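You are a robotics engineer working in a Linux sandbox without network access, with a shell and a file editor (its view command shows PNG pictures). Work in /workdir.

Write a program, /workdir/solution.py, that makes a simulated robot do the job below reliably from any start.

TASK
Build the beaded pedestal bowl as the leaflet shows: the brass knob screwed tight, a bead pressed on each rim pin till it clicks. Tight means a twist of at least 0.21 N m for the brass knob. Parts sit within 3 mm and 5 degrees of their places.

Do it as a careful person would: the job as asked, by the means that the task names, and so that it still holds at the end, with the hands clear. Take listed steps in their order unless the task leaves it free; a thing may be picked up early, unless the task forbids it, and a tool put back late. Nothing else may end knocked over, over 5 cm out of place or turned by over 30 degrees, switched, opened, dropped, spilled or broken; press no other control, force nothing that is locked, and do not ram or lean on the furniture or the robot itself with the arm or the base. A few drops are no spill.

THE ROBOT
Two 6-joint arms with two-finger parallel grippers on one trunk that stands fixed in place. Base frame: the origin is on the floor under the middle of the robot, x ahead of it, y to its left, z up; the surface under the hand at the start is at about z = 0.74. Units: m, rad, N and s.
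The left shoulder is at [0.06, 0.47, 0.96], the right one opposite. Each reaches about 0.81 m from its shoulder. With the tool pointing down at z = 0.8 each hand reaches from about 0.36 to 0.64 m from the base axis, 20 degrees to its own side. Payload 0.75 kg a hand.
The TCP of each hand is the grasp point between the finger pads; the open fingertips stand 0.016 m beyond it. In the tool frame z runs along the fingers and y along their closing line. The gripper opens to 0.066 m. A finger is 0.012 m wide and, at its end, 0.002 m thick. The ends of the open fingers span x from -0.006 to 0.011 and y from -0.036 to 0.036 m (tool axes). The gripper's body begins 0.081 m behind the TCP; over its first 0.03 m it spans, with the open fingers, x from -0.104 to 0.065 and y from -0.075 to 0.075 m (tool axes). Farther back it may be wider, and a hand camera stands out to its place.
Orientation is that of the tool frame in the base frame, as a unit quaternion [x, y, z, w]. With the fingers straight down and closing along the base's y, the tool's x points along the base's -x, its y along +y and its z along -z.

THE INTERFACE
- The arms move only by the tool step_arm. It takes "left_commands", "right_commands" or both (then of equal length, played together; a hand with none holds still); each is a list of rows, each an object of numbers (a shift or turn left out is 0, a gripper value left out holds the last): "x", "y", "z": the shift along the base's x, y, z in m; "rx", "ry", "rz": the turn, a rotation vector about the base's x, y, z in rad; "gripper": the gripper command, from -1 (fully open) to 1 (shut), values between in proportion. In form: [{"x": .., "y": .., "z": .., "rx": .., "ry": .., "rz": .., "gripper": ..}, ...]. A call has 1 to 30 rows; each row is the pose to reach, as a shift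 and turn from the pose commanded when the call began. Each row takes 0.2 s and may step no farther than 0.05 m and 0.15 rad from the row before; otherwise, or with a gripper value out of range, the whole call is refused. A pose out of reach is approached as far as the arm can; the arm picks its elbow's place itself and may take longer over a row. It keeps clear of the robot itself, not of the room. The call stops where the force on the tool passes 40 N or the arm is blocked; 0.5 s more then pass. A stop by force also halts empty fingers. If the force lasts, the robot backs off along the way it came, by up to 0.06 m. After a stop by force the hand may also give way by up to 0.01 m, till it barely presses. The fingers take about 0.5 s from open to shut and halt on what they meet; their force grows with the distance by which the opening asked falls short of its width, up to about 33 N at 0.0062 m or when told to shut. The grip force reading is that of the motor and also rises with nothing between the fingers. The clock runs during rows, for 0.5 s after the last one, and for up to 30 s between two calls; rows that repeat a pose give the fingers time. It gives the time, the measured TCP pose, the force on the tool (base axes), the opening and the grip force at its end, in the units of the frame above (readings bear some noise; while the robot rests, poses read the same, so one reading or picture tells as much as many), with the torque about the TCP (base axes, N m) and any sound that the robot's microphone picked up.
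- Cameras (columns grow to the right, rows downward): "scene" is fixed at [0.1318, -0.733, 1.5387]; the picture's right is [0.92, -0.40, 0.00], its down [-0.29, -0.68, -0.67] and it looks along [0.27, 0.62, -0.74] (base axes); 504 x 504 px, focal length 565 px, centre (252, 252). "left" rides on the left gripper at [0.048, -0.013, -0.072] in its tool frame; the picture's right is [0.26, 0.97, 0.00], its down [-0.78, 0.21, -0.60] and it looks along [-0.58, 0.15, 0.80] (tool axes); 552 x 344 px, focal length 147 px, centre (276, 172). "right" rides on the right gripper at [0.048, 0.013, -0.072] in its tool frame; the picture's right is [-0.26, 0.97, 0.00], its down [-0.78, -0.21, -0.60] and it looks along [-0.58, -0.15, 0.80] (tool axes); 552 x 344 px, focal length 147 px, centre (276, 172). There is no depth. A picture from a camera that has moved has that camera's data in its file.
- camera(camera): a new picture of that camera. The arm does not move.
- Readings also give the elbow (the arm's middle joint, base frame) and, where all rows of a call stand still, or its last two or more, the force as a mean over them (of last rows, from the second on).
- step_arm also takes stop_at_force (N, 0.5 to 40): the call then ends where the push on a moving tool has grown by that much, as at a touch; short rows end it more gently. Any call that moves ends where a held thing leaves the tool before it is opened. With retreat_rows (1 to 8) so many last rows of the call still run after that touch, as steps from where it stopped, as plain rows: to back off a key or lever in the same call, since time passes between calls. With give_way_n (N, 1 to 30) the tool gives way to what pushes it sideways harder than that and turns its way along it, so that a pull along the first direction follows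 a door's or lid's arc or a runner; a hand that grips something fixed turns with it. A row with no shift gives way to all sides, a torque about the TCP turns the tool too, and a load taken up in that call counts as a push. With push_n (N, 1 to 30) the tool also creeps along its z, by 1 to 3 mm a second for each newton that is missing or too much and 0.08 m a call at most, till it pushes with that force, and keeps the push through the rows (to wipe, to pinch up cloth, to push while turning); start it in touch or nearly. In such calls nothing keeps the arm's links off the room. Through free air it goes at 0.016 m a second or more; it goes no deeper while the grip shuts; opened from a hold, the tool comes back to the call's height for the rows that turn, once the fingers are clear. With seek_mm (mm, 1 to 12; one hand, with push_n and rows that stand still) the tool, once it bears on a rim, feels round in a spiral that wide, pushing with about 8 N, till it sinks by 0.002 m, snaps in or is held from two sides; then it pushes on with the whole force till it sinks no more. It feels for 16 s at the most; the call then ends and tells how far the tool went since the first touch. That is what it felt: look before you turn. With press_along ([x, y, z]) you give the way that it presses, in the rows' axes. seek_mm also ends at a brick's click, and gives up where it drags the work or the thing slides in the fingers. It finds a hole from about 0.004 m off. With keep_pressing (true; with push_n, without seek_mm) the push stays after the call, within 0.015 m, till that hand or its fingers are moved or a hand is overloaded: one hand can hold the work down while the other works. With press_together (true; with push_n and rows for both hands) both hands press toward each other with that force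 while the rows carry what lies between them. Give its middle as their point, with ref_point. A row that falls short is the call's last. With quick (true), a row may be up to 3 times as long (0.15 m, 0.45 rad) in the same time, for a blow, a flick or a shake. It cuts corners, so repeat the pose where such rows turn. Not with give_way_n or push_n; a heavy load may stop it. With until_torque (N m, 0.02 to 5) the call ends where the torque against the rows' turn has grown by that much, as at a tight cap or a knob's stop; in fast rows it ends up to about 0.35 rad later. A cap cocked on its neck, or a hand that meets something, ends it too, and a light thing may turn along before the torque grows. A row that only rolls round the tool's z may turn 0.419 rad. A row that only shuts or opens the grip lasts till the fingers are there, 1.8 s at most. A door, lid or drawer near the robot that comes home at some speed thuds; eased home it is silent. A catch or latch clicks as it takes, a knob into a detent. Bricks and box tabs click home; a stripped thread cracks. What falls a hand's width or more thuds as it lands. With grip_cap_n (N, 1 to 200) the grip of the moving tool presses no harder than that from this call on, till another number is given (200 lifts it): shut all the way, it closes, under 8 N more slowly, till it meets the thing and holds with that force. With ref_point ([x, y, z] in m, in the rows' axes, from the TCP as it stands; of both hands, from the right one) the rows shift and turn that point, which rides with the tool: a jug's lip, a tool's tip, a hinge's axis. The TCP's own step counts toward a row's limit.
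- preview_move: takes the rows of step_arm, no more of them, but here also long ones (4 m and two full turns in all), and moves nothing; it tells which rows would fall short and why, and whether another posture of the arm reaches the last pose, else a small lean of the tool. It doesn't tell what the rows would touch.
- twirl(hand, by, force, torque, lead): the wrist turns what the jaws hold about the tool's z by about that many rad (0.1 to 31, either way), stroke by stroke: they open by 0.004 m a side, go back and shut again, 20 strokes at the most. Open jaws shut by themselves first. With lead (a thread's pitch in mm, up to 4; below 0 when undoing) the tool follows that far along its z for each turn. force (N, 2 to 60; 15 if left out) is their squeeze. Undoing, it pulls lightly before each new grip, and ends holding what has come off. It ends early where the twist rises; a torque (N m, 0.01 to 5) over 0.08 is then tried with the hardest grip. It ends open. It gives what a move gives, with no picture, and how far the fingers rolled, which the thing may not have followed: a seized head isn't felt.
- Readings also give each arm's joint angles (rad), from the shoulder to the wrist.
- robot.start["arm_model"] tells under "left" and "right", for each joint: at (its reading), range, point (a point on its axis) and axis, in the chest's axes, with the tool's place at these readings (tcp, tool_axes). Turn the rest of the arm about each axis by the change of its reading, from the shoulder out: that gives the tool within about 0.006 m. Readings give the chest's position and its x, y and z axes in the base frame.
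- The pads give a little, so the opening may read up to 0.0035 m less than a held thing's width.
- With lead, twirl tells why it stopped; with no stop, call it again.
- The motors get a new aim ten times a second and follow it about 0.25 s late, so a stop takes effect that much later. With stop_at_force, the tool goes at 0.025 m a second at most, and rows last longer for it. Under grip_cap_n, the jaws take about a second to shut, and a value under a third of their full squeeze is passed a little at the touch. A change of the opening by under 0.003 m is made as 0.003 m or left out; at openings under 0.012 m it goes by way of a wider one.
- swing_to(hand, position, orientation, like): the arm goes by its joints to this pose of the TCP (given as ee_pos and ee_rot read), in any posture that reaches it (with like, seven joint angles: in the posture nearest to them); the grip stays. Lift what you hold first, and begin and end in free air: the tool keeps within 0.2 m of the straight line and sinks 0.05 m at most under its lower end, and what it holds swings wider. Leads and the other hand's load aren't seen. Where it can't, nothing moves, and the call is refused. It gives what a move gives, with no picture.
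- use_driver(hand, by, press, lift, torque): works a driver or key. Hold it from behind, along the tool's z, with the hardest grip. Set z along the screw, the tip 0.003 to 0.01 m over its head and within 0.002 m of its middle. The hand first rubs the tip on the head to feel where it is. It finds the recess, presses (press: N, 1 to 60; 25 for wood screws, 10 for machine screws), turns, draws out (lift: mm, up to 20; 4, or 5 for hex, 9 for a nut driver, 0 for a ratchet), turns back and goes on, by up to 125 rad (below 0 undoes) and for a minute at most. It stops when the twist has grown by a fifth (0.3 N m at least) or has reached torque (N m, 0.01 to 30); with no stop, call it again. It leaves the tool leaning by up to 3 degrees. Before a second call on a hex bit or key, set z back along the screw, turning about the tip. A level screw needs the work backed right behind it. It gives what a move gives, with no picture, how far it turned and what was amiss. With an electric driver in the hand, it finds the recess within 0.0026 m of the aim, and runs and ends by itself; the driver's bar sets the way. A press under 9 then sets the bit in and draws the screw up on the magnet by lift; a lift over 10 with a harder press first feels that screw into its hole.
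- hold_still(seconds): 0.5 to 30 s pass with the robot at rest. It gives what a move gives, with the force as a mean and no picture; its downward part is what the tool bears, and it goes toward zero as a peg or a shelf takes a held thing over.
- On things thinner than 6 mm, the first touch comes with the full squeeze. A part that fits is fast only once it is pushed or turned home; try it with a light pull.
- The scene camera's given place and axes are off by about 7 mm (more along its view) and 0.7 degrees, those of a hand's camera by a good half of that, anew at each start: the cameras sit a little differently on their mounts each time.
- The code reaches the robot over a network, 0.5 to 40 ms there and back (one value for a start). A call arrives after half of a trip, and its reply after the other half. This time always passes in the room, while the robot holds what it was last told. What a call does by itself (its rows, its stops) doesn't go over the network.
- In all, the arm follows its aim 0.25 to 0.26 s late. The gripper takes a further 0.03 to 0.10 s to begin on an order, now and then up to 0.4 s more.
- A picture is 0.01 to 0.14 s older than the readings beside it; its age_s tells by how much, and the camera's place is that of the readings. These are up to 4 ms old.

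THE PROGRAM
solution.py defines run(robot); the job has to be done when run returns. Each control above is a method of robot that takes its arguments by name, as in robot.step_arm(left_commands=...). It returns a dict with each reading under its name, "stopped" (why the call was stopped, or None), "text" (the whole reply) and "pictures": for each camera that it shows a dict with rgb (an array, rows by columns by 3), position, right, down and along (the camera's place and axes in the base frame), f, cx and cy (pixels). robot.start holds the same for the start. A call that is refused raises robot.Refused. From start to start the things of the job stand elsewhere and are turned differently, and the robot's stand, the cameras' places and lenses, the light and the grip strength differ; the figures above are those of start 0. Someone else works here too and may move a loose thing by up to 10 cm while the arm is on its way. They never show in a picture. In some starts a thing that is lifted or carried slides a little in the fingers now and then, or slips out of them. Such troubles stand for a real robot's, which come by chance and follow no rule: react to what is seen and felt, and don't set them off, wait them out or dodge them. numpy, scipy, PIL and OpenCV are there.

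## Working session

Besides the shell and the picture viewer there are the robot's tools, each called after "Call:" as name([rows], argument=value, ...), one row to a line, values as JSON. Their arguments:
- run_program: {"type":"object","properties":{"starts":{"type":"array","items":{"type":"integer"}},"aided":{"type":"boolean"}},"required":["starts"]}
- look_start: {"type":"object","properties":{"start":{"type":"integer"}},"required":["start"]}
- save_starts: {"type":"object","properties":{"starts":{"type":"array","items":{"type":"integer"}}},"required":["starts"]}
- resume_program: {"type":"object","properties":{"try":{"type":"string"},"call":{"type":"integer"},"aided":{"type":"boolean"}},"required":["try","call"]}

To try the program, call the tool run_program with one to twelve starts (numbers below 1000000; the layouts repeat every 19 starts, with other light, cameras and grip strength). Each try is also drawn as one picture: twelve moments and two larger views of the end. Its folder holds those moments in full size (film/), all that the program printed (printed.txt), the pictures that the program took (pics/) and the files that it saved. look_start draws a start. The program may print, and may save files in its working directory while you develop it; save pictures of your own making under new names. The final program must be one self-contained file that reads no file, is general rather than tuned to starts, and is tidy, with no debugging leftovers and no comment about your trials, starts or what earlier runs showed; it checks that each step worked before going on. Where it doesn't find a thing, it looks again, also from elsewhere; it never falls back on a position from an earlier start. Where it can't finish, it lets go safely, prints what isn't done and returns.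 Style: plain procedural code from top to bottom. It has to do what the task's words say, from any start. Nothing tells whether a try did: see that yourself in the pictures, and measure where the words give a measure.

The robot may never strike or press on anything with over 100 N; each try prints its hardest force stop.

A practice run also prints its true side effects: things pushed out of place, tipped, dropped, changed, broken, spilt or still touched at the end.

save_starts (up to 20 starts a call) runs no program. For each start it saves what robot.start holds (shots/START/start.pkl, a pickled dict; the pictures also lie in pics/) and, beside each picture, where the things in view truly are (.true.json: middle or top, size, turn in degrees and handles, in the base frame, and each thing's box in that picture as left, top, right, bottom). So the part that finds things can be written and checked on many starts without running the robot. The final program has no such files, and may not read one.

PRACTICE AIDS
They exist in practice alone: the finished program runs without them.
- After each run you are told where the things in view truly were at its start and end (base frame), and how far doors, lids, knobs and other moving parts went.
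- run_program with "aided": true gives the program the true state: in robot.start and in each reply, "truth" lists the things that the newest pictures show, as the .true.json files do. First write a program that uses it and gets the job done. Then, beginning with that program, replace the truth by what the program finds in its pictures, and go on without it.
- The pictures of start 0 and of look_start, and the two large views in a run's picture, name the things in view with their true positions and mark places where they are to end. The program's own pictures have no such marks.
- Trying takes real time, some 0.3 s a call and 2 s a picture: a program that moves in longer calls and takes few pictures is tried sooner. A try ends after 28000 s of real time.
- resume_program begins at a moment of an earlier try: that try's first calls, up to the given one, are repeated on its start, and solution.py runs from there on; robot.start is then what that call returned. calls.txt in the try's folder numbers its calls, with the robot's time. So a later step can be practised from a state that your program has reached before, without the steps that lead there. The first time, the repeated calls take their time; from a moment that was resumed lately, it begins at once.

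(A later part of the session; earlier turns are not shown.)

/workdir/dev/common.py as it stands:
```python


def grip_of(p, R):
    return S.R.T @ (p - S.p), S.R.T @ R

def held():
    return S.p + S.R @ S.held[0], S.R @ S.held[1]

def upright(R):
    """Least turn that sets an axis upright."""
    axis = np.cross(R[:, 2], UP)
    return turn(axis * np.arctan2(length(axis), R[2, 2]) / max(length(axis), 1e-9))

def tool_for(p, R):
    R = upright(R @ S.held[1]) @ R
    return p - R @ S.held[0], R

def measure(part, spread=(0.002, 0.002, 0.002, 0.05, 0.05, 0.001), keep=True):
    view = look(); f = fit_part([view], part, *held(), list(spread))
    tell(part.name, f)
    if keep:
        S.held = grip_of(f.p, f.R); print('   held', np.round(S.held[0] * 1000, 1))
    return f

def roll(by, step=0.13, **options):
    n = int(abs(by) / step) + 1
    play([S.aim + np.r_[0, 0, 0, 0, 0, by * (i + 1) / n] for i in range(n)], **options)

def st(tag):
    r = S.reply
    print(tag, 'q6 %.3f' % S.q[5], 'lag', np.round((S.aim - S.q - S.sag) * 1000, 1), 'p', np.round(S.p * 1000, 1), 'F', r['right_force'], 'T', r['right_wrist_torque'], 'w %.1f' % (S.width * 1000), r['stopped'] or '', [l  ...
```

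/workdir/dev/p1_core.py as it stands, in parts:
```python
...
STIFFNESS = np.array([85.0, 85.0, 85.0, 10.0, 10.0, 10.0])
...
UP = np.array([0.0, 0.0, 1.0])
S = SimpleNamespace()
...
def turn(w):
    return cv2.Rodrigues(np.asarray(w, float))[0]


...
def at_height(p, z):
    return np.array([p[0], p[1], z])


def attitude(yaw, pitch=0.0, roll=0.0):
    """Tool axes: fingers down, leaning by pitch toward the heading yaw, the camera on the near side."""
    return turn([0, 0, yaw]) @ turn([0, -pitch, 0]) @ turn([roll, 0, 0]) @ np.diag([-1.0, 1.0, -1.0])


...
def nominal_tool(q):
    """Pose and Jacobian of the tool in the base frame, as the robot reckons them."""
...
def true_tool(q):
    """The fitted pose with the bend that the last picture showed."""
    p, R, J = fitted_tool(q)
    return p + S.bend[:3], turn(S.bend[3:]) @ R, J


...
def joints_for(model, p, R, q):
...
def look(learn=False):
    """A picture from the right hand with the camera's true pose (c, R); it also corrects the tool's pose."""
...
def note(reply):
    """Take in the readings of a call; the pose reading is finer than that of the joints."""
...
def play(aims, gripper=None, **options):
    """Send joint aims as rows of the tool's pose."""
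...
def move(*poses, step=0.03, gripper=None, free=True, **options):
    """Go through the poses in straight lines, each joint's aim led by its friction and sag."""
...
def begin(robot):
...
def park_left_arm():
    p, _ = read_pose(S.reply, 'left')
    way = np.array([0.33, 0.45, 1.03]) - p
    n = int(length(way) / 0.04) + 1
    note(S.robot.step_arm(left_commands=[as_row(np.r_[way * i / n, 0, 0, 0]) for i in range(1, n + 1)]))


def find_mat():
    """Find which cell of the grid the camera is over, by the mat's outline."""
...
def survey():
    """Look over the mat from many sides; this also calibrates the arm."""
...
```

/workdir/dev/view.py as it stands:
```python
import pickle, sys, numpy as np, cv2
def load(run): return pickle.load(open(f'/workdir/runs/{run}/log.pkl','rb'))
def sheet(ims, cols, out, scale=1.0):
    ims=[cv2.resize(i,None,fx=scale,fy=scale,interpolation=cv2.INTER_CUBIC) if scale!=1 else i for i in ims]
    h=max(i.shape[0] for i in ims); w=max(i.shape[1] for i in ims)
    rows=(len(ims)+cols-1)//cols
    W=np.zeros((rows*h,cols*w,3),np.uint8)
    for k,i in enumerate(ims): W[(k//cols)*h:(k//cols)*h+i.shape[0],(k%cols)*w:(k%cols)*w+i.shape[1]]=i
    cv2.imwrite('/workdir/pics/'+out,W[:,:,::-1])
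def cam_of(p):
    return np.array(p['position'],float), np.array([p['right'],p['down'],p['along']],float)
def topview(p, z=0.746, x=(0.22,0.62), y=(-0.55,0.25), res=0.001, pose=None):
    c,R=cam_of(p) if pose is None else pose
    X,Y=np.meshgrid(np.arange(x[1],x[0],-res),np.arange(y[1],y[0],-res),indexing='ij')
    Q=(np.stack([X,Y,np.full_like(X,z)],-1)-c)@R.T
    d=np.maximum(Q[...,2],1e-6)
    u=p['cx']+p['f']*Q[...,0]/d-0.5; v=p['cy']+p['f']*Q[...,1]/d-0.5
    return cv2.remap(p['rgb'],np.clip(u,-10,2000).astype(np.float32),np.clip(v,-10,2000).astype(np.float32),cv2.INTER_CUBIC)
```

View /workdir/pics/a.png

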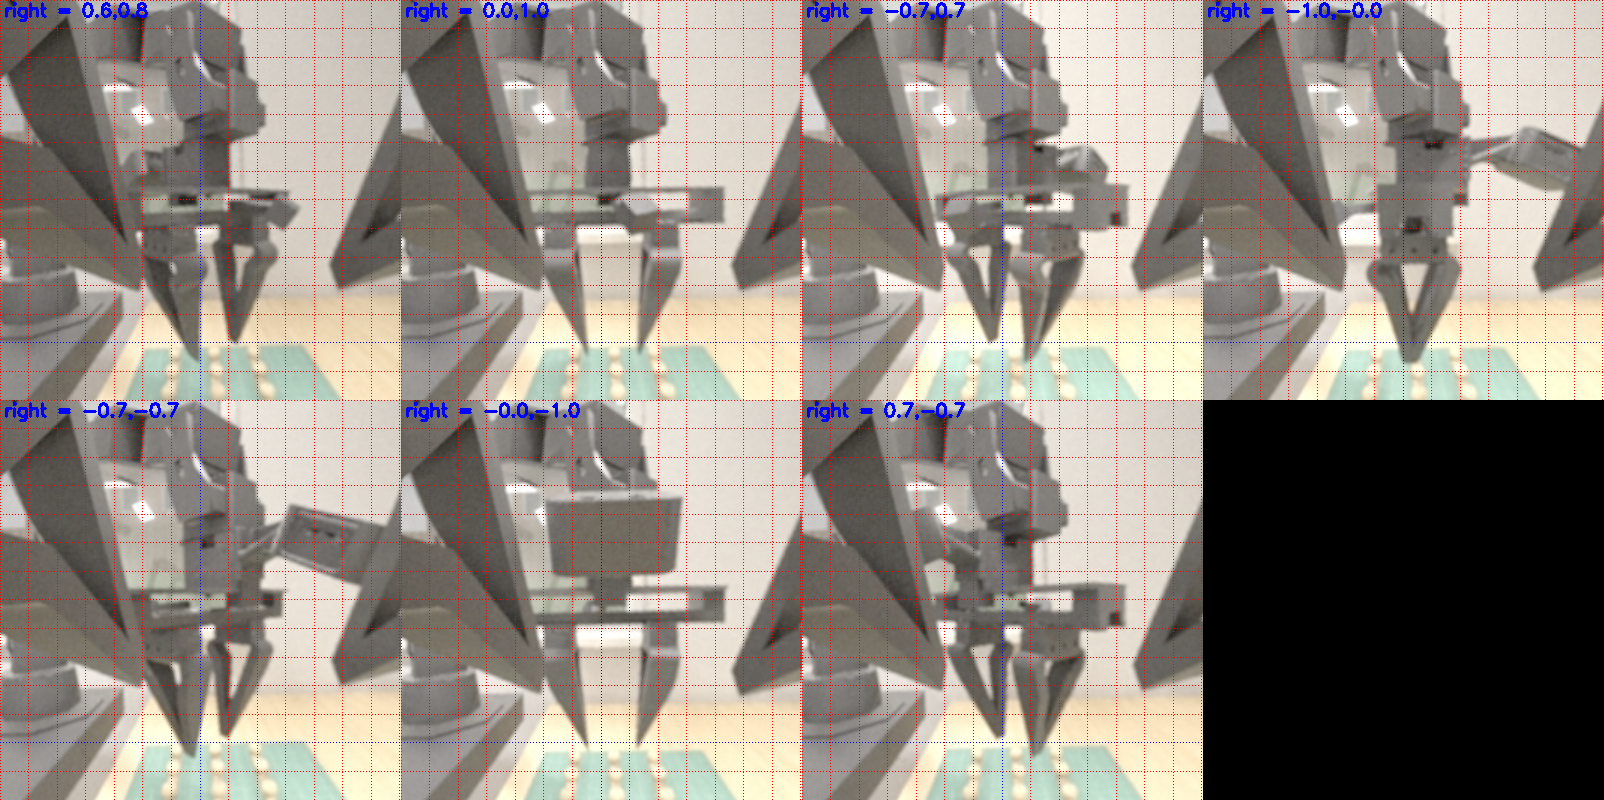

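```bash
cd /workdir/dev
cat > a11.py <<'E'
from rp import *
for run in ('008_start6','009_start6','010_start6'):
    L=load(run)
    class F: start=L[0]['reply']
    begin(F); X=[];Y=[]; cmd=None
    for e in L[1:]:
        if 'reply' not in e or e['call']=='camera': continue
        r=e['reply']; note(r)
        if e['call']=='swing_to' and e['args']['hand']=='right': cmd=(np.array(e['args']['position']),Rotation.from_quat(e['args']['orientation']).as_matrix())
        elif e['call']=='step_arm' and 'right_commands' in e['args'] and cmd is not None:
            w=e['args']['right_commands'][-1]; cmd=(cmd[0]+[w['x'],w['y'],w['z']],turn([w['rx'],w['ry'],w['rz']])@cmd[1])
            if r['stopped']: break
        if cmd is None: continue
        aim=joints_for(nominal_tool,*cmd,S.q); p,R,J=nominal_tool(S.q)
        X.append(aim-S.q); Y.append(J.T@np.r_[r['right_force'],r['right_wrist_torque']])
    X=np.array(X);Y=np.array(Y); print(run,len(X))
    for j in range(6):
        A=np.c_[X[:,j],np.ones(len(X))]; k=np.linalg.lstsq(A,Y[:,j],rcond=None)[0]
        print('  j',j,'K %.1f b %.3f rms %.3f  lag mean %.1f sd %.1f tau sd %.3f'%(k[0],k[1],np.std(Y[:,j]-A@k),X[:,j].mean()*1000,X[:,j].std()*1000,Y[:,j].std()))
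print(S.arm)
E
python a11.py
```

```text
008_start6 41
  j 0 K -14.5 b -0.011 rms 0.194  lag mean -0.5 sd 1.1 tau sd 0.194
  j 1 K -62.9 b -0.723 rms 0.531  lag mean -14.1 sd 8.5 tau sd 0.753
  j 2 K -156.8 b -0.725 rms 0.632  lag mean -6.9 sd 4.5 tau sd 0.945
  j 3 K -3.2 b 0.010 rms 0.091  lag mean 0.2 sd 1.8 tau sd 0.091
  j 4 K -61.7 b 0.096 rms 0.503  lag mean -0.9 sd 2.6 tau sd 0.527
  j 5 K -1.4 b 0.002 rms 0.023  lag mean 0.6 sd 3.3 tau sd 0.023
009_start6 26
  j 0 K -83.1 b -0.070 rms 0.209  lag mean 0.3 sd 2.3 tau sd 0.284
  j 1 K -10.4 b -0.143 rms 0.952  lag mean -15.3 sd 12.5 tau sd 0.961
  j 2 K -183.8 b -1.197 rms 0.928  lag mean -6.8 sd 9.9 tau sd 2.045
  j 3 K -5.8 b -0.001 rms 0.111  lag mean 0.3 sd 4.5 tau sd 0.114
  j 4 K 145.9 b 0.451 rms 1.055  lag mean -2.4 sd 5.5 tau sd 1.328
  j 5 K -1.0 b -0.001 rms 0.030  lag mean -0.2 sd 4.8 tau sd 0.030
010_start6 22
  j 0 K -54.3 b -0.035 rms 0.265  lag mean 0.6 sd 2.0 tau sd 0.286
  j 1 K 13.0 b 0.514 rms 0.638  lag mean -11.9 sd 10.0 tau sd 0.651
  j 2 K -218.0 b -1.187 rms 0.752  lag mean -9.2 sd 7.9 tau sd 1.889
  j 3 K -8.3 b 0.020 rms 0.105  lag mean 1.1 sd 4.0 tau sd 0.110
  j 4 K 180.5 b 0.661 rms 0.960  lag mean -0.9 sd 3.5 tau sd 1.152
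  j 5 K -0.1 b 0.006 rms 0.023  lag mean 34.6 sd 48.7 tau sd 0.024
namespace(at=array([-0.06, -0.34,  1.91, -0.  ,  1.59, -0.06]), point=array([[ 0.06, -0.47,  0.91],
       [ 0.06, -0.47,  0.96],
       [ 0.02, -0.47,  1.26],
       [ 0.22, -0.48,  1.26],
       [ 0.32, -0.49,  1.26],
       [ 0.31, -0.49,  1.16]]), axis=array([[ 0.  ,  0.  ,  1.  ],
       [ 0.06,  1.  ,  0.  ],
       [ 0.06,  1.  ,  0.  ],
       [ 1.  , -0.06,  0.  ],
       [ 0.06,  1.  , -0.  ],
       [-0.01, -0.  , -1.  ]]), tcp=array([ 0.31, -0.49,  1.06]), R=array([[-1.  ,  0.  , -0.01],
       [ 0.  ,  1.  , -0.  ],
       [ 0.01, -0.  , -1.  ]]))
```

```bash
cd /workdir/dev; sed -i 's|X.append(aim-S.q); Y.append(.*|X.append(aim-S.q); Fm=np.array(r["right_force"]); Y.append(np.r_[(J[:3,:3]+np.cross(J[3:,:3].T,-0.2*R[:,2]).T).T@Fm, J[3:,3:].T@np.array(r["right_wrist_torque"])])|; s/^print(S.arm)//' a11.py; python a11.py; python - <<'E'
import sys; sys.path.insert(0,'/workdir/dev')
from rp import *
L=load('007_start6')
for e in L[1:12]:
    if e['call']!='camera': print(e['reply']['right_force'],e['reply']['right_wrist_torque'],e['reply'].get('right_mean force'))
E
```

```text
008_start6 41
  j 0 K -24.9 b -0.009 rms 0.196  lag mean -0.5 sd 1.1 tau sd 0.198
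  j 1 K -93.6 b -1.310 rms 0.282  lag mean -14.1 sd 8.5 tau sd 0.845
  j 2 K -102.1 b -0.500 rms 0.367  lag mean -6.9 sd 4.5 tau sd 0.587
  j 3 K -4.6 b 0.010 rms 0.061  lag mean 0.2 sd 1.8 tau sd 0.061
  j 4 K -11.5 b -0.058 rms 0.106  lag mean -0.9 sd 2.6 tau sd 0.110
  j 5 K -1.4 b 0.002 rms 0.023  lag mean 0.6 sd 3.3 tau sd 0.023
009_start6 26
  j 0 K -66.8 b -0.035 rms 0.178  lag mean 0.3 sd 2.3 tau sd 0.236
  j 1 K -89.5 b -1.445 rms 0.417  lag mean -15.3 sd 12.5 tau sd 1.197
  j 2 K -78.4 b -0.570 rms 0.381  lag mean -6.8 sd 9.9 tau sd 0.866
  j 3 K -6.5 b 0.002 rms 0.039  lag mean 0.3 sd 4.5 tau sd 0.049
  j 4 K -18.8 b -0.021 rms 0.102  lag mean -2.4 sd 5.5 tau sd 0.146
  j 5 K -1.0 b -0.001 rms 0.029  lag mean -0.2 sd 4.8 tau sd 0.030
010_start6 22
  j 0 K -31.6 b -0.005 rms 0.216  lag mean 0.6 sd 2.0 tau sd 0.225
  j 1 K -76.9 b -1.057 rms 0.328  lag mean -11.9 sd 10.0 tau sd 0.835
  j 2 K -93.0 b -0.539 rms 0.358  lag mean -9.2 sd 7.9 tau sd 0.821
  j 3 K -7.7 b 0.006 rms 0.044  lag mean 1.1 sd 4.0 tau sd 0.053
  j 4 K -22.2 b -0.048 rms 0.094  lag mean -0.9 sd 3.5 tau sd 0.122
  j 5 K -0.1 b 0.006 rms 0.023  lag mean 34.6 sd 48.7 tau sd 0.024
[1.8, 1.1, 9.1] [-0.2, 0.12, -0.02] None
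[-3.2, -2.7, 3.6] [0.21, -0.11, 0.01] None
[-2.7, -3.4, 3.8] [0.24, -0.13, 0.03] None
[-3.9, -3.4, 2.9] [0.26, -0.15, 0.02] None
[2.7, 0.6, 1.7] [0.0, 0.07, 0.03] None
[-1.1, -1.1, 0.0] [0.06, -0.19, 0.01] [-0.14, -0.02, 0.28]
[-4.5, -2.7, -1.1] [0.09, -0.14, -0.02] None
[-7.7, -6.7, 0.3] [0.12, -0.09, -0.04] None
[-3.8, -2.8, 0.3] [-0.22, 0.07, 0.03] [-4.17, -3.58, 0.06]
[4.8, 5.6, 4.8] [0.12, 0.08, -0.01] None
```

```bash
cd /workdir; ls runs/006_start6/film runs/009_start6/film; sed -n 112,126p runs/006_start6/calls.txt | tr '\n' ';'
```

```text
runs/006_start6/film:
00_0s.png
01_19s.png
02_31s.png
03_48s.png
04_65s.png
05_76s.png
06_96s.png
07_109s.png
08_124s.png
09_171s.png
10_281s.png
11_342s.png

runs/009_start6/film:
00_0s.png
01_23s.png
02_43s.png
03_65s.png
04_82s.png
05_102s.png
06_114s.png
07_143s.png
08_174s.png
09_218s.png
10_258s.png
11_306s.png
112 122.8 s step_arm;113 122.8 s camera;114 124.2 s step_arm;115 124.2 s camera;116 125.0 s step_arm;117 125.7 s step_arm;118 126.4 s step_arm;119 127.2 s step_arm;120 128.0 s step_arm;121 128.9 s step_arm;122 128.9 s camera;123 131.5 s step_arm;124 131.5 s camera;125 133.3 s step_arm;126 134.9 s step_arm;
```

View /workdir/runs/006_start6/film.png

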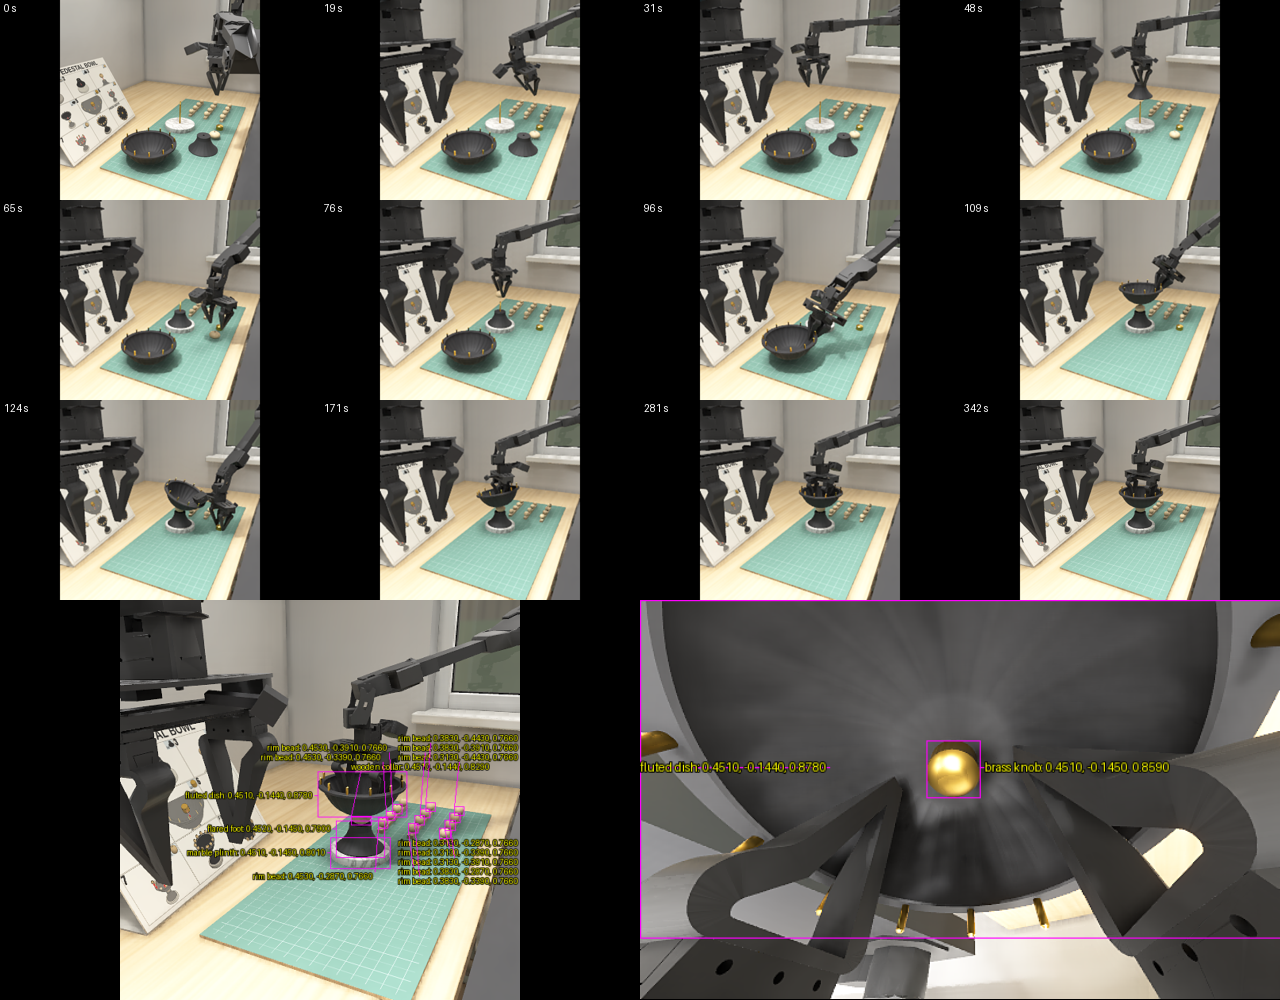

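```bash
cd /workdir
cat > dev/e10.py <<'E'

def run(robot):
    np.set_printoptions(suppress=True, linewidth=200, precision=2)
    begin(robot); park_left_arm(); find_mat(); views = survey()
    for R in (attitude(0.3), attitude(0.3 + 0.5 + np.pi, -0.3)):
        p = np.array([0.125, -0.1, 0.022])
        move((at_height(S.p, 0.17), S.R), (at_height(p, 0.17), R), gripper=1); move((p + 0.02 * UP, R)); look(True); move((p, R), step=0.005); look(); st('near'); print('sag', S.sag * 1000)
        move((p - 0.007 * UP, R), step=0.002, free=False); look(); st('touch')
        q0 = S.q.copy(); J = true_tool(q0)[2]; tip = 0.016 * S.R[:, 2]
        for F in (2, 5, 10, 15, 20, 25, 10, 0):
            f = np.array([0, 0, -F]); aim = q0 + S.sag + J.T @ np.r_[f, np.cross(tip, f)] / STIFFNESS
            play([S.aim + (aim - S.aim) * (i + 1) / 4 for i in range(4)] + [aim] * 2); S.loaded = True; v = look()
            st('F %d' % F); print('      tau', J.T @ np.r_[f, np.cross(tip, f)], 'dq', (S.q - q0) * 1000, 'bend', S.bend * 1000, S.reply.get('right_mean force'))
            if S.reply['stopped']: break
        S.loaded = False
        move((p + 0.02 * UP, R)); st('up')
E
cat dev/p1_core.py dev/p2_vision.py dev/common.py dev/e10.py dev/wrap.py > solution.py
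```

```text
(no output)
```

Call:
run_program(starts=[6])

```text
start 6: the program ran to its end; ended at 65 s after 57 calls; force stops 2, the hardest at 44 N; side effects: none; picture: runs/011_start6/film.png
truly, at the start (base frame, m): marble plinth middle [0.453, -0.147, 0.801], turned -90.0 degrees; flared foot middle [0.318, -0.022, 0.772], turned -90.0 degrees; wooden collar middle [0.303, -0.117, 0.759], turned -90.0 degrees; fluted dish middle [0.453, 0.108, 0.781], turned -90.0 degrees; brass knob middle [0.303, -0.197, 0.756], turned -90.0 degrees; rim bead middle [0.313, -0.287, 0.766], turned -90.0 degrees; rim bead middle [0.313, -0.339, 0.766], turned -90.0 degrees; rim bead middle [0.313, -0.391, 0.766], turned -90.0 degrees; rim bead middle [0.313, -0.443, 0.766], turned -90.0 degrees; rim bead middle [0.383, -0.287, 0.766], turned -90.0 degrees; rim bead middle [0.383, -0.339, 0.766], turned -90.0 degrees; rim bead middle [0.383, -0.391, 0.766], turned -90.0 degrees; rim bead middle [0.383, -0.443, 0.766], turned -90.0 degrees; rim bead middle [0.453, -0.287, 0.766], turned -90.0 degrees; rim bead middle [0.453, -0.339, 0.766], turned -90.0 degrees; rim bead middle [0.453, -0.391, 0.766], turned -90.0 degrees
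truly, at the end (base frame, m): marble plinth middle [0.453, -0.147, 0.801], turned -90.0 degrees; flared foot middle [0.318, -0.022, 0.772], turned -90.0 degrees; wooden collar middle [0.303, -0.117, 0.759], turned -90.0 degrees; fluted dish middle [0.453, 0.108, 0.781], turned -90.0 degrees; brass knob middle [0.303, -0.197, 0.756], turned -90.0 degrees; rim bead middle [0.313, -0.287, 0.766], turned -90.0 degrees; rim bead middle [0.313, -0.339, 0.766], turned -90.0 degrees; rim bead middle [0.313, -0.391, 0.766], turned -90.0 degrees; rim bead middle [0.313, -0.443, 0.766], turned -90.0 degrees; rim bead middle [0.383, -0.287, 0.766], turned -90.0 degrees; rim bead middle [0.383, -0.339, 0.766], turned -90.0 degrees; rim bead middle [0.383, -0.391, 0.766], turned -90.0 degrees; rim bead middle [0.383, -0.443, 0.766], turned -90.0 degrees; rim bead middle [0.453, -0.287, 0.766], turned -90.0 degrees; rim bead middle [0.453, -0.339, 0.766], turned -90.0 degrees; rim bead middle [0.453, -0.391, 0.766], turned -90.0 degrees
 10 q6 0.162 lag [-0.1 58.2 33.6  1.1  0.4 -3. ] p [126.1 -99.3  15.6] F [2.5, 1.0, 27.8] T [0.03, 0.14, -0.01] w 0.0  []
      tau [0.01 5.18 2.56 0.   0.01 0.  ] dq [ 0.23  2.72 -3.53 -0.86  0.15  2.95] bend [-0.07 -0.05  0.8   0.29  1.22 -0.69] [2.62, 0.26, 27.65]
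F 15 q6 0.159 lag [-0.  0.  0.  0. -0. -0.] p [126.6 -99.8  15.6] F [2.5, 0.9, -0.8] T [-0.07, 0.12, 0.0] w 0.0 stopped in row 5 (right hand): the force on the tool passed its limit at 41 N (the readings are from after the stop); the commanded pose is now the measured one []
      tau [0.01 7.77 3.84 0.   0.01 0.  ] dq [-1.4   1.2  -3.07 -0.04  0.24 -0.19] bend [ 0.06 -0.04  0.15  1.48  2.17 -0.74] None
up q6 0.155 lag [  2.3 -13.4   7.3  -1.8   4.6   0.4] p [ 122.7 -100.7   36.7] F [9.2, 4.1, -3.2] T [0.02, -0.1, -0.01] w 0.0  []
near q6 2.590 lag [-0.2 12.3 -3.6  0.1 -5.2 -0.6] p [126.5 -96.8  22.9] F [-6.5, -2.6, 2.4] T [-0.06, 0.14, 0.08] w 0.0  []
sag [  3.84 -22.96  -5.5   -6.76  -7.71  10.11]
touch q6 2.576 lag [ 1.1 15.6  4.  -8.9  7.9  8.8] p [ 126.3 -100.7   15.8] F [0.4, 1.4, 2.4] T [-0.07, 0.14, 0.06] w 0.0  []
F 2 q6 2.576 lag [ 0.3 12.   6.1 -5.8 13.   0. ] p [ 126.2 -100.7   15.6] F [3.0, 0.9, 4.1] T [-0.09, 0.13, 0.06] w 0.0  []
      tau [ 0.    1.04  0.57 -0.04  0.11 -0.  ] dq [-0.31  0.29  0.55  1.99 -1.83 -0.01] bend [-0.35  0.27 -0.07 -1.05  1.26  0.98] [3.26, 1.39, 4.73]
F 5 q6 2.578 lag [ 0.2 30.9 16.3 -7.5 20.7 -2. ] p [ 124.9 -101.3   15.6] F [3.7, 2.0, 11.7] T [0.08, -0.19, -0.03] w 0.0  []
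      tau [ 0.01  2.61  1.42 -0.1   0.28 -0.  ] dq [-0.13 -0.25  0.36 -2.04  7.12  1.99] bend [-0.17  0.3   0.14 -1.18  0.3   0.31] [2.72, 1.67, 12.42]
F 10 q6 2.587 lag [ -1.3  61.8  34.9  -6.8  33.4 -10.9] p [ 122.6 -102.    15.6] F [5.7, 2.7, 26.1] T [0.21, -0.29, -0.09] w 0.3  []
      tau [ 0.01  5.22  2.84 -0.19  0.56 -0.  ] dq [  1.43  -0.36  -1.54 -12.23  22.24  10.84] bend [-0.31  0.18  0.47 -2.    0.43  1.52] [5.64, 3.0, 26.7]
F 15 q6 2.574 lag [-0.  0.  0.  0. -0.  0.] p [ 121.3 -102.5   15.7] F [0.3, 0.6, 1.7] T [-0.12, 0.18, 0.06] w 0.0 stopped in row 5 (right hand): the force on the tool passed its limit at 44 N (the readings are from after the stop); the commanded pose is now the measured one []
      tau [ 0.02  7.83  4.26 -0.29  0.83 -0.  ] dq [  0.95  -1.89  -3.56 -12.39  35.02  -2.05] bend [-0.26  0.05 -0.18 -1.32  0.43  0.91] None
up q6 2.613 lag [  2.6 -13.2  -8.4  -0.4   4.    1.1] p [ 123.5 -100.7   38.4] F [-1.1, -0.1, -3.6] T [0.06, -0.12, -0.05] w 0.0  []
```

```bash
cd /workdir; head -24 runs/011_start6/printed.txt | cut -c1-200
```

```text
near q6 0.159 lag [-3.  12.7  5.3 -0.3 -4.1 -2.4] p [ 124.8 -100.    21.6] F [0.4, -0.1, 2.0] T [-0.01, 0.15, -0.05] w 0.0  []
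sag [  2.4  -16.93  -9.1    3.33   3.56  -2.63]
touch q6 0.159 lag [-2.8 11.9 -7.2 -0.8 -3.6 -2.3] p [125.6 -99.5  15.6] F [-6.9, -3.9, 2.4] T [-0.08, 0.12, -0.02] w 0.0  []
F 2 q6 0.159 lag [-0.   9.9  9.5  0.  -0.3 -0. ] p [126.1 -99.3  15.6] F [5.4, 2.4, 7.9] T [-0.07, 0.23, -0.01] w 0.0  []
      tau [0.   1.04 0.51 0.   0.   0.  ] dq [ 0.07  2.31 -3.45  0.03  0.38  0.  ] bend [-0.03 -0.11  0.62  0.94  1.91  0.1 ] [4.31, 1.8, 6.88]
F 5 q6 0.161 lag [-0.2 28.  18.9  0.2 -1.6 -1.8] p [126.1 -99.3  15.6] F [-2.3, -2.0, 13.8] T [0.11, -0.07, -0.03] w 0.0  []
      tau [0.   2.59 1.28 0.   0.   0.  ] dq [ 0.23  2.47 -3.82 -0.11  1.91  1.76] bend [ 0.19 -0.08  0.59  1.    1.2  -0.13] [-0.98, -1.31, 13.32]
F 10 q6 0.162 lag [-0.1 58.2 33.6  1.1  0.4 -3. ] p [126.1 -99.3  15.6] F [2.5, 1.0, 27.8] T [0.03, 0.14, -0.01] w 0.0  []
      tau [0.01 5.18 2.56 0.   0.01 0.  ] dq [ 0.23  2.72 -3.53 -0.86  0.15  2.95] bend [-0.07 -0.05  0.8   0.29  1.22 -0.69] [2.62, 0.26, 27.65]
F 15 q6 0.159 lag [-0.  0.  0.  0. -0. -0.] p [126.6 -99.8  15.6] F [2.5, 0.9, -0.8] T [-0.07, 0.12, 0.0] w 0.0 stopped in row 5 (right hand): the force on the tool passed its limit at 41 N (the readi
      tau [0.01 7.77 3.84 0.   0.01 0.  ] dq [-1.4   1.2  -3.07 -0.04  0.24 -0.19] bend [ 0.06 -0.04  0.15  1.48  2.17 -0.74] None
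up q6 0.155 lag [  2.3 -13.4   7.3  -1.8   4.6   0.4] p [ 122.7 -100.7   36.7] F [9.2, 4.1, -3.2] T [0.02, -0.1, -0.01] w 0.0  []
near q6 2.590 lag [-0.2 12.3 -3.6  0.1 -5.2 -0.6] p [126.5 -96.8  22.9] F [-6.5, -2.6, 2.4] T [-0.06, 0.14, 0.08] w 0.0  []
sag [  3.84 -22.96  -5.5   -6.76  -7.71  10.11]
touch q6 2.576 lag [ 1.1 15.6  4.  -8.9  7.9  8.8] p [ 126.3 -100.7   15.8] F [0.4, 1.4, 2.4] T [-0.07, 0.14, 0.06] w 0.0  []
F 2 q6 2.576 lag [ 0.3 12.   6.1 -5.8 13.   0. ] p [ 126.2 -100.7   15.6] F [3.0, 0.9, 4.1] T [-0.09, 0.13, 0.06] w 0.0  []
      tau [ 0.    1.04  0.57 -0.04  0.11 -0.  ] dq [-0.31  0.29  0.55  1.99 -1.83 -0.01] bend [-0.35  0.27 -0.07 -1.05  1.26  0.98] [3.26, 1.39, 4.73]
F 5 q6 2.578 lag [ 0.2 30.9 16.3 -7.5 20.7 -2. ] p [ 124.9 -101.3   15.6] F [3.7, 2.0, 11.7] T [0.08, -0.19, -0.03] w 0.0  []
      tau [ 0.01  2.61  1.42 -0.1   0.28 -0.  ] dq [-0.13 -0.25  0.36 -2.04  7.12  1.99] bend [-0.17  0.3   0.14 -1.18  0.3   0.31] [2.72, 1.67, 12.42]
F 10 q6 2.587 lag [ -1.3  61.8  34.9  -6.8  33.4 -10.9] p [ 122.6 -102.    15.6] F [5.7, 2.7, 26.1] T [0.21, -0.29, -0.09] w 0.3  []
      tau [ 0.01  5.22  2.84 -0.19  0.56 -0.  ] dq [  1.43  -0.36  -1.54 -12.23  22.24  10.84] bend [-0.31  0.18  0.47 -2.    0.43  1.52] [5.64, 3.0, 26.7]
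F 15 q6 2.574 lag [-0.  0.  0.  0. -0.  0.] p [ 121.3 -102.5   15.7] F [0.3, 0.6, 1.7] T [-0.12, 0.18, 0.06] w 0.0 stopped in row 5 (right hand): the force on the tool passed its limit at 44 N (the re
      tau [ 0.02  7.83  4.26 -0.29  0.83 -0.  ] dq [  0.95  -1.89  -3.56 -12.39  35.02  -2.05] bend [-0.26  0.05 -0.18 -1.32  0.43  0.91] None
up q6 2.613 lag [  2.6 -13.2  -8.4  -0.4   4.    1.1] p [ 123.5 -100.7   38.4] F [-1.1, -0.1, -3.6] T [0.06, -0.12, -0.05] w 0.0  []
```

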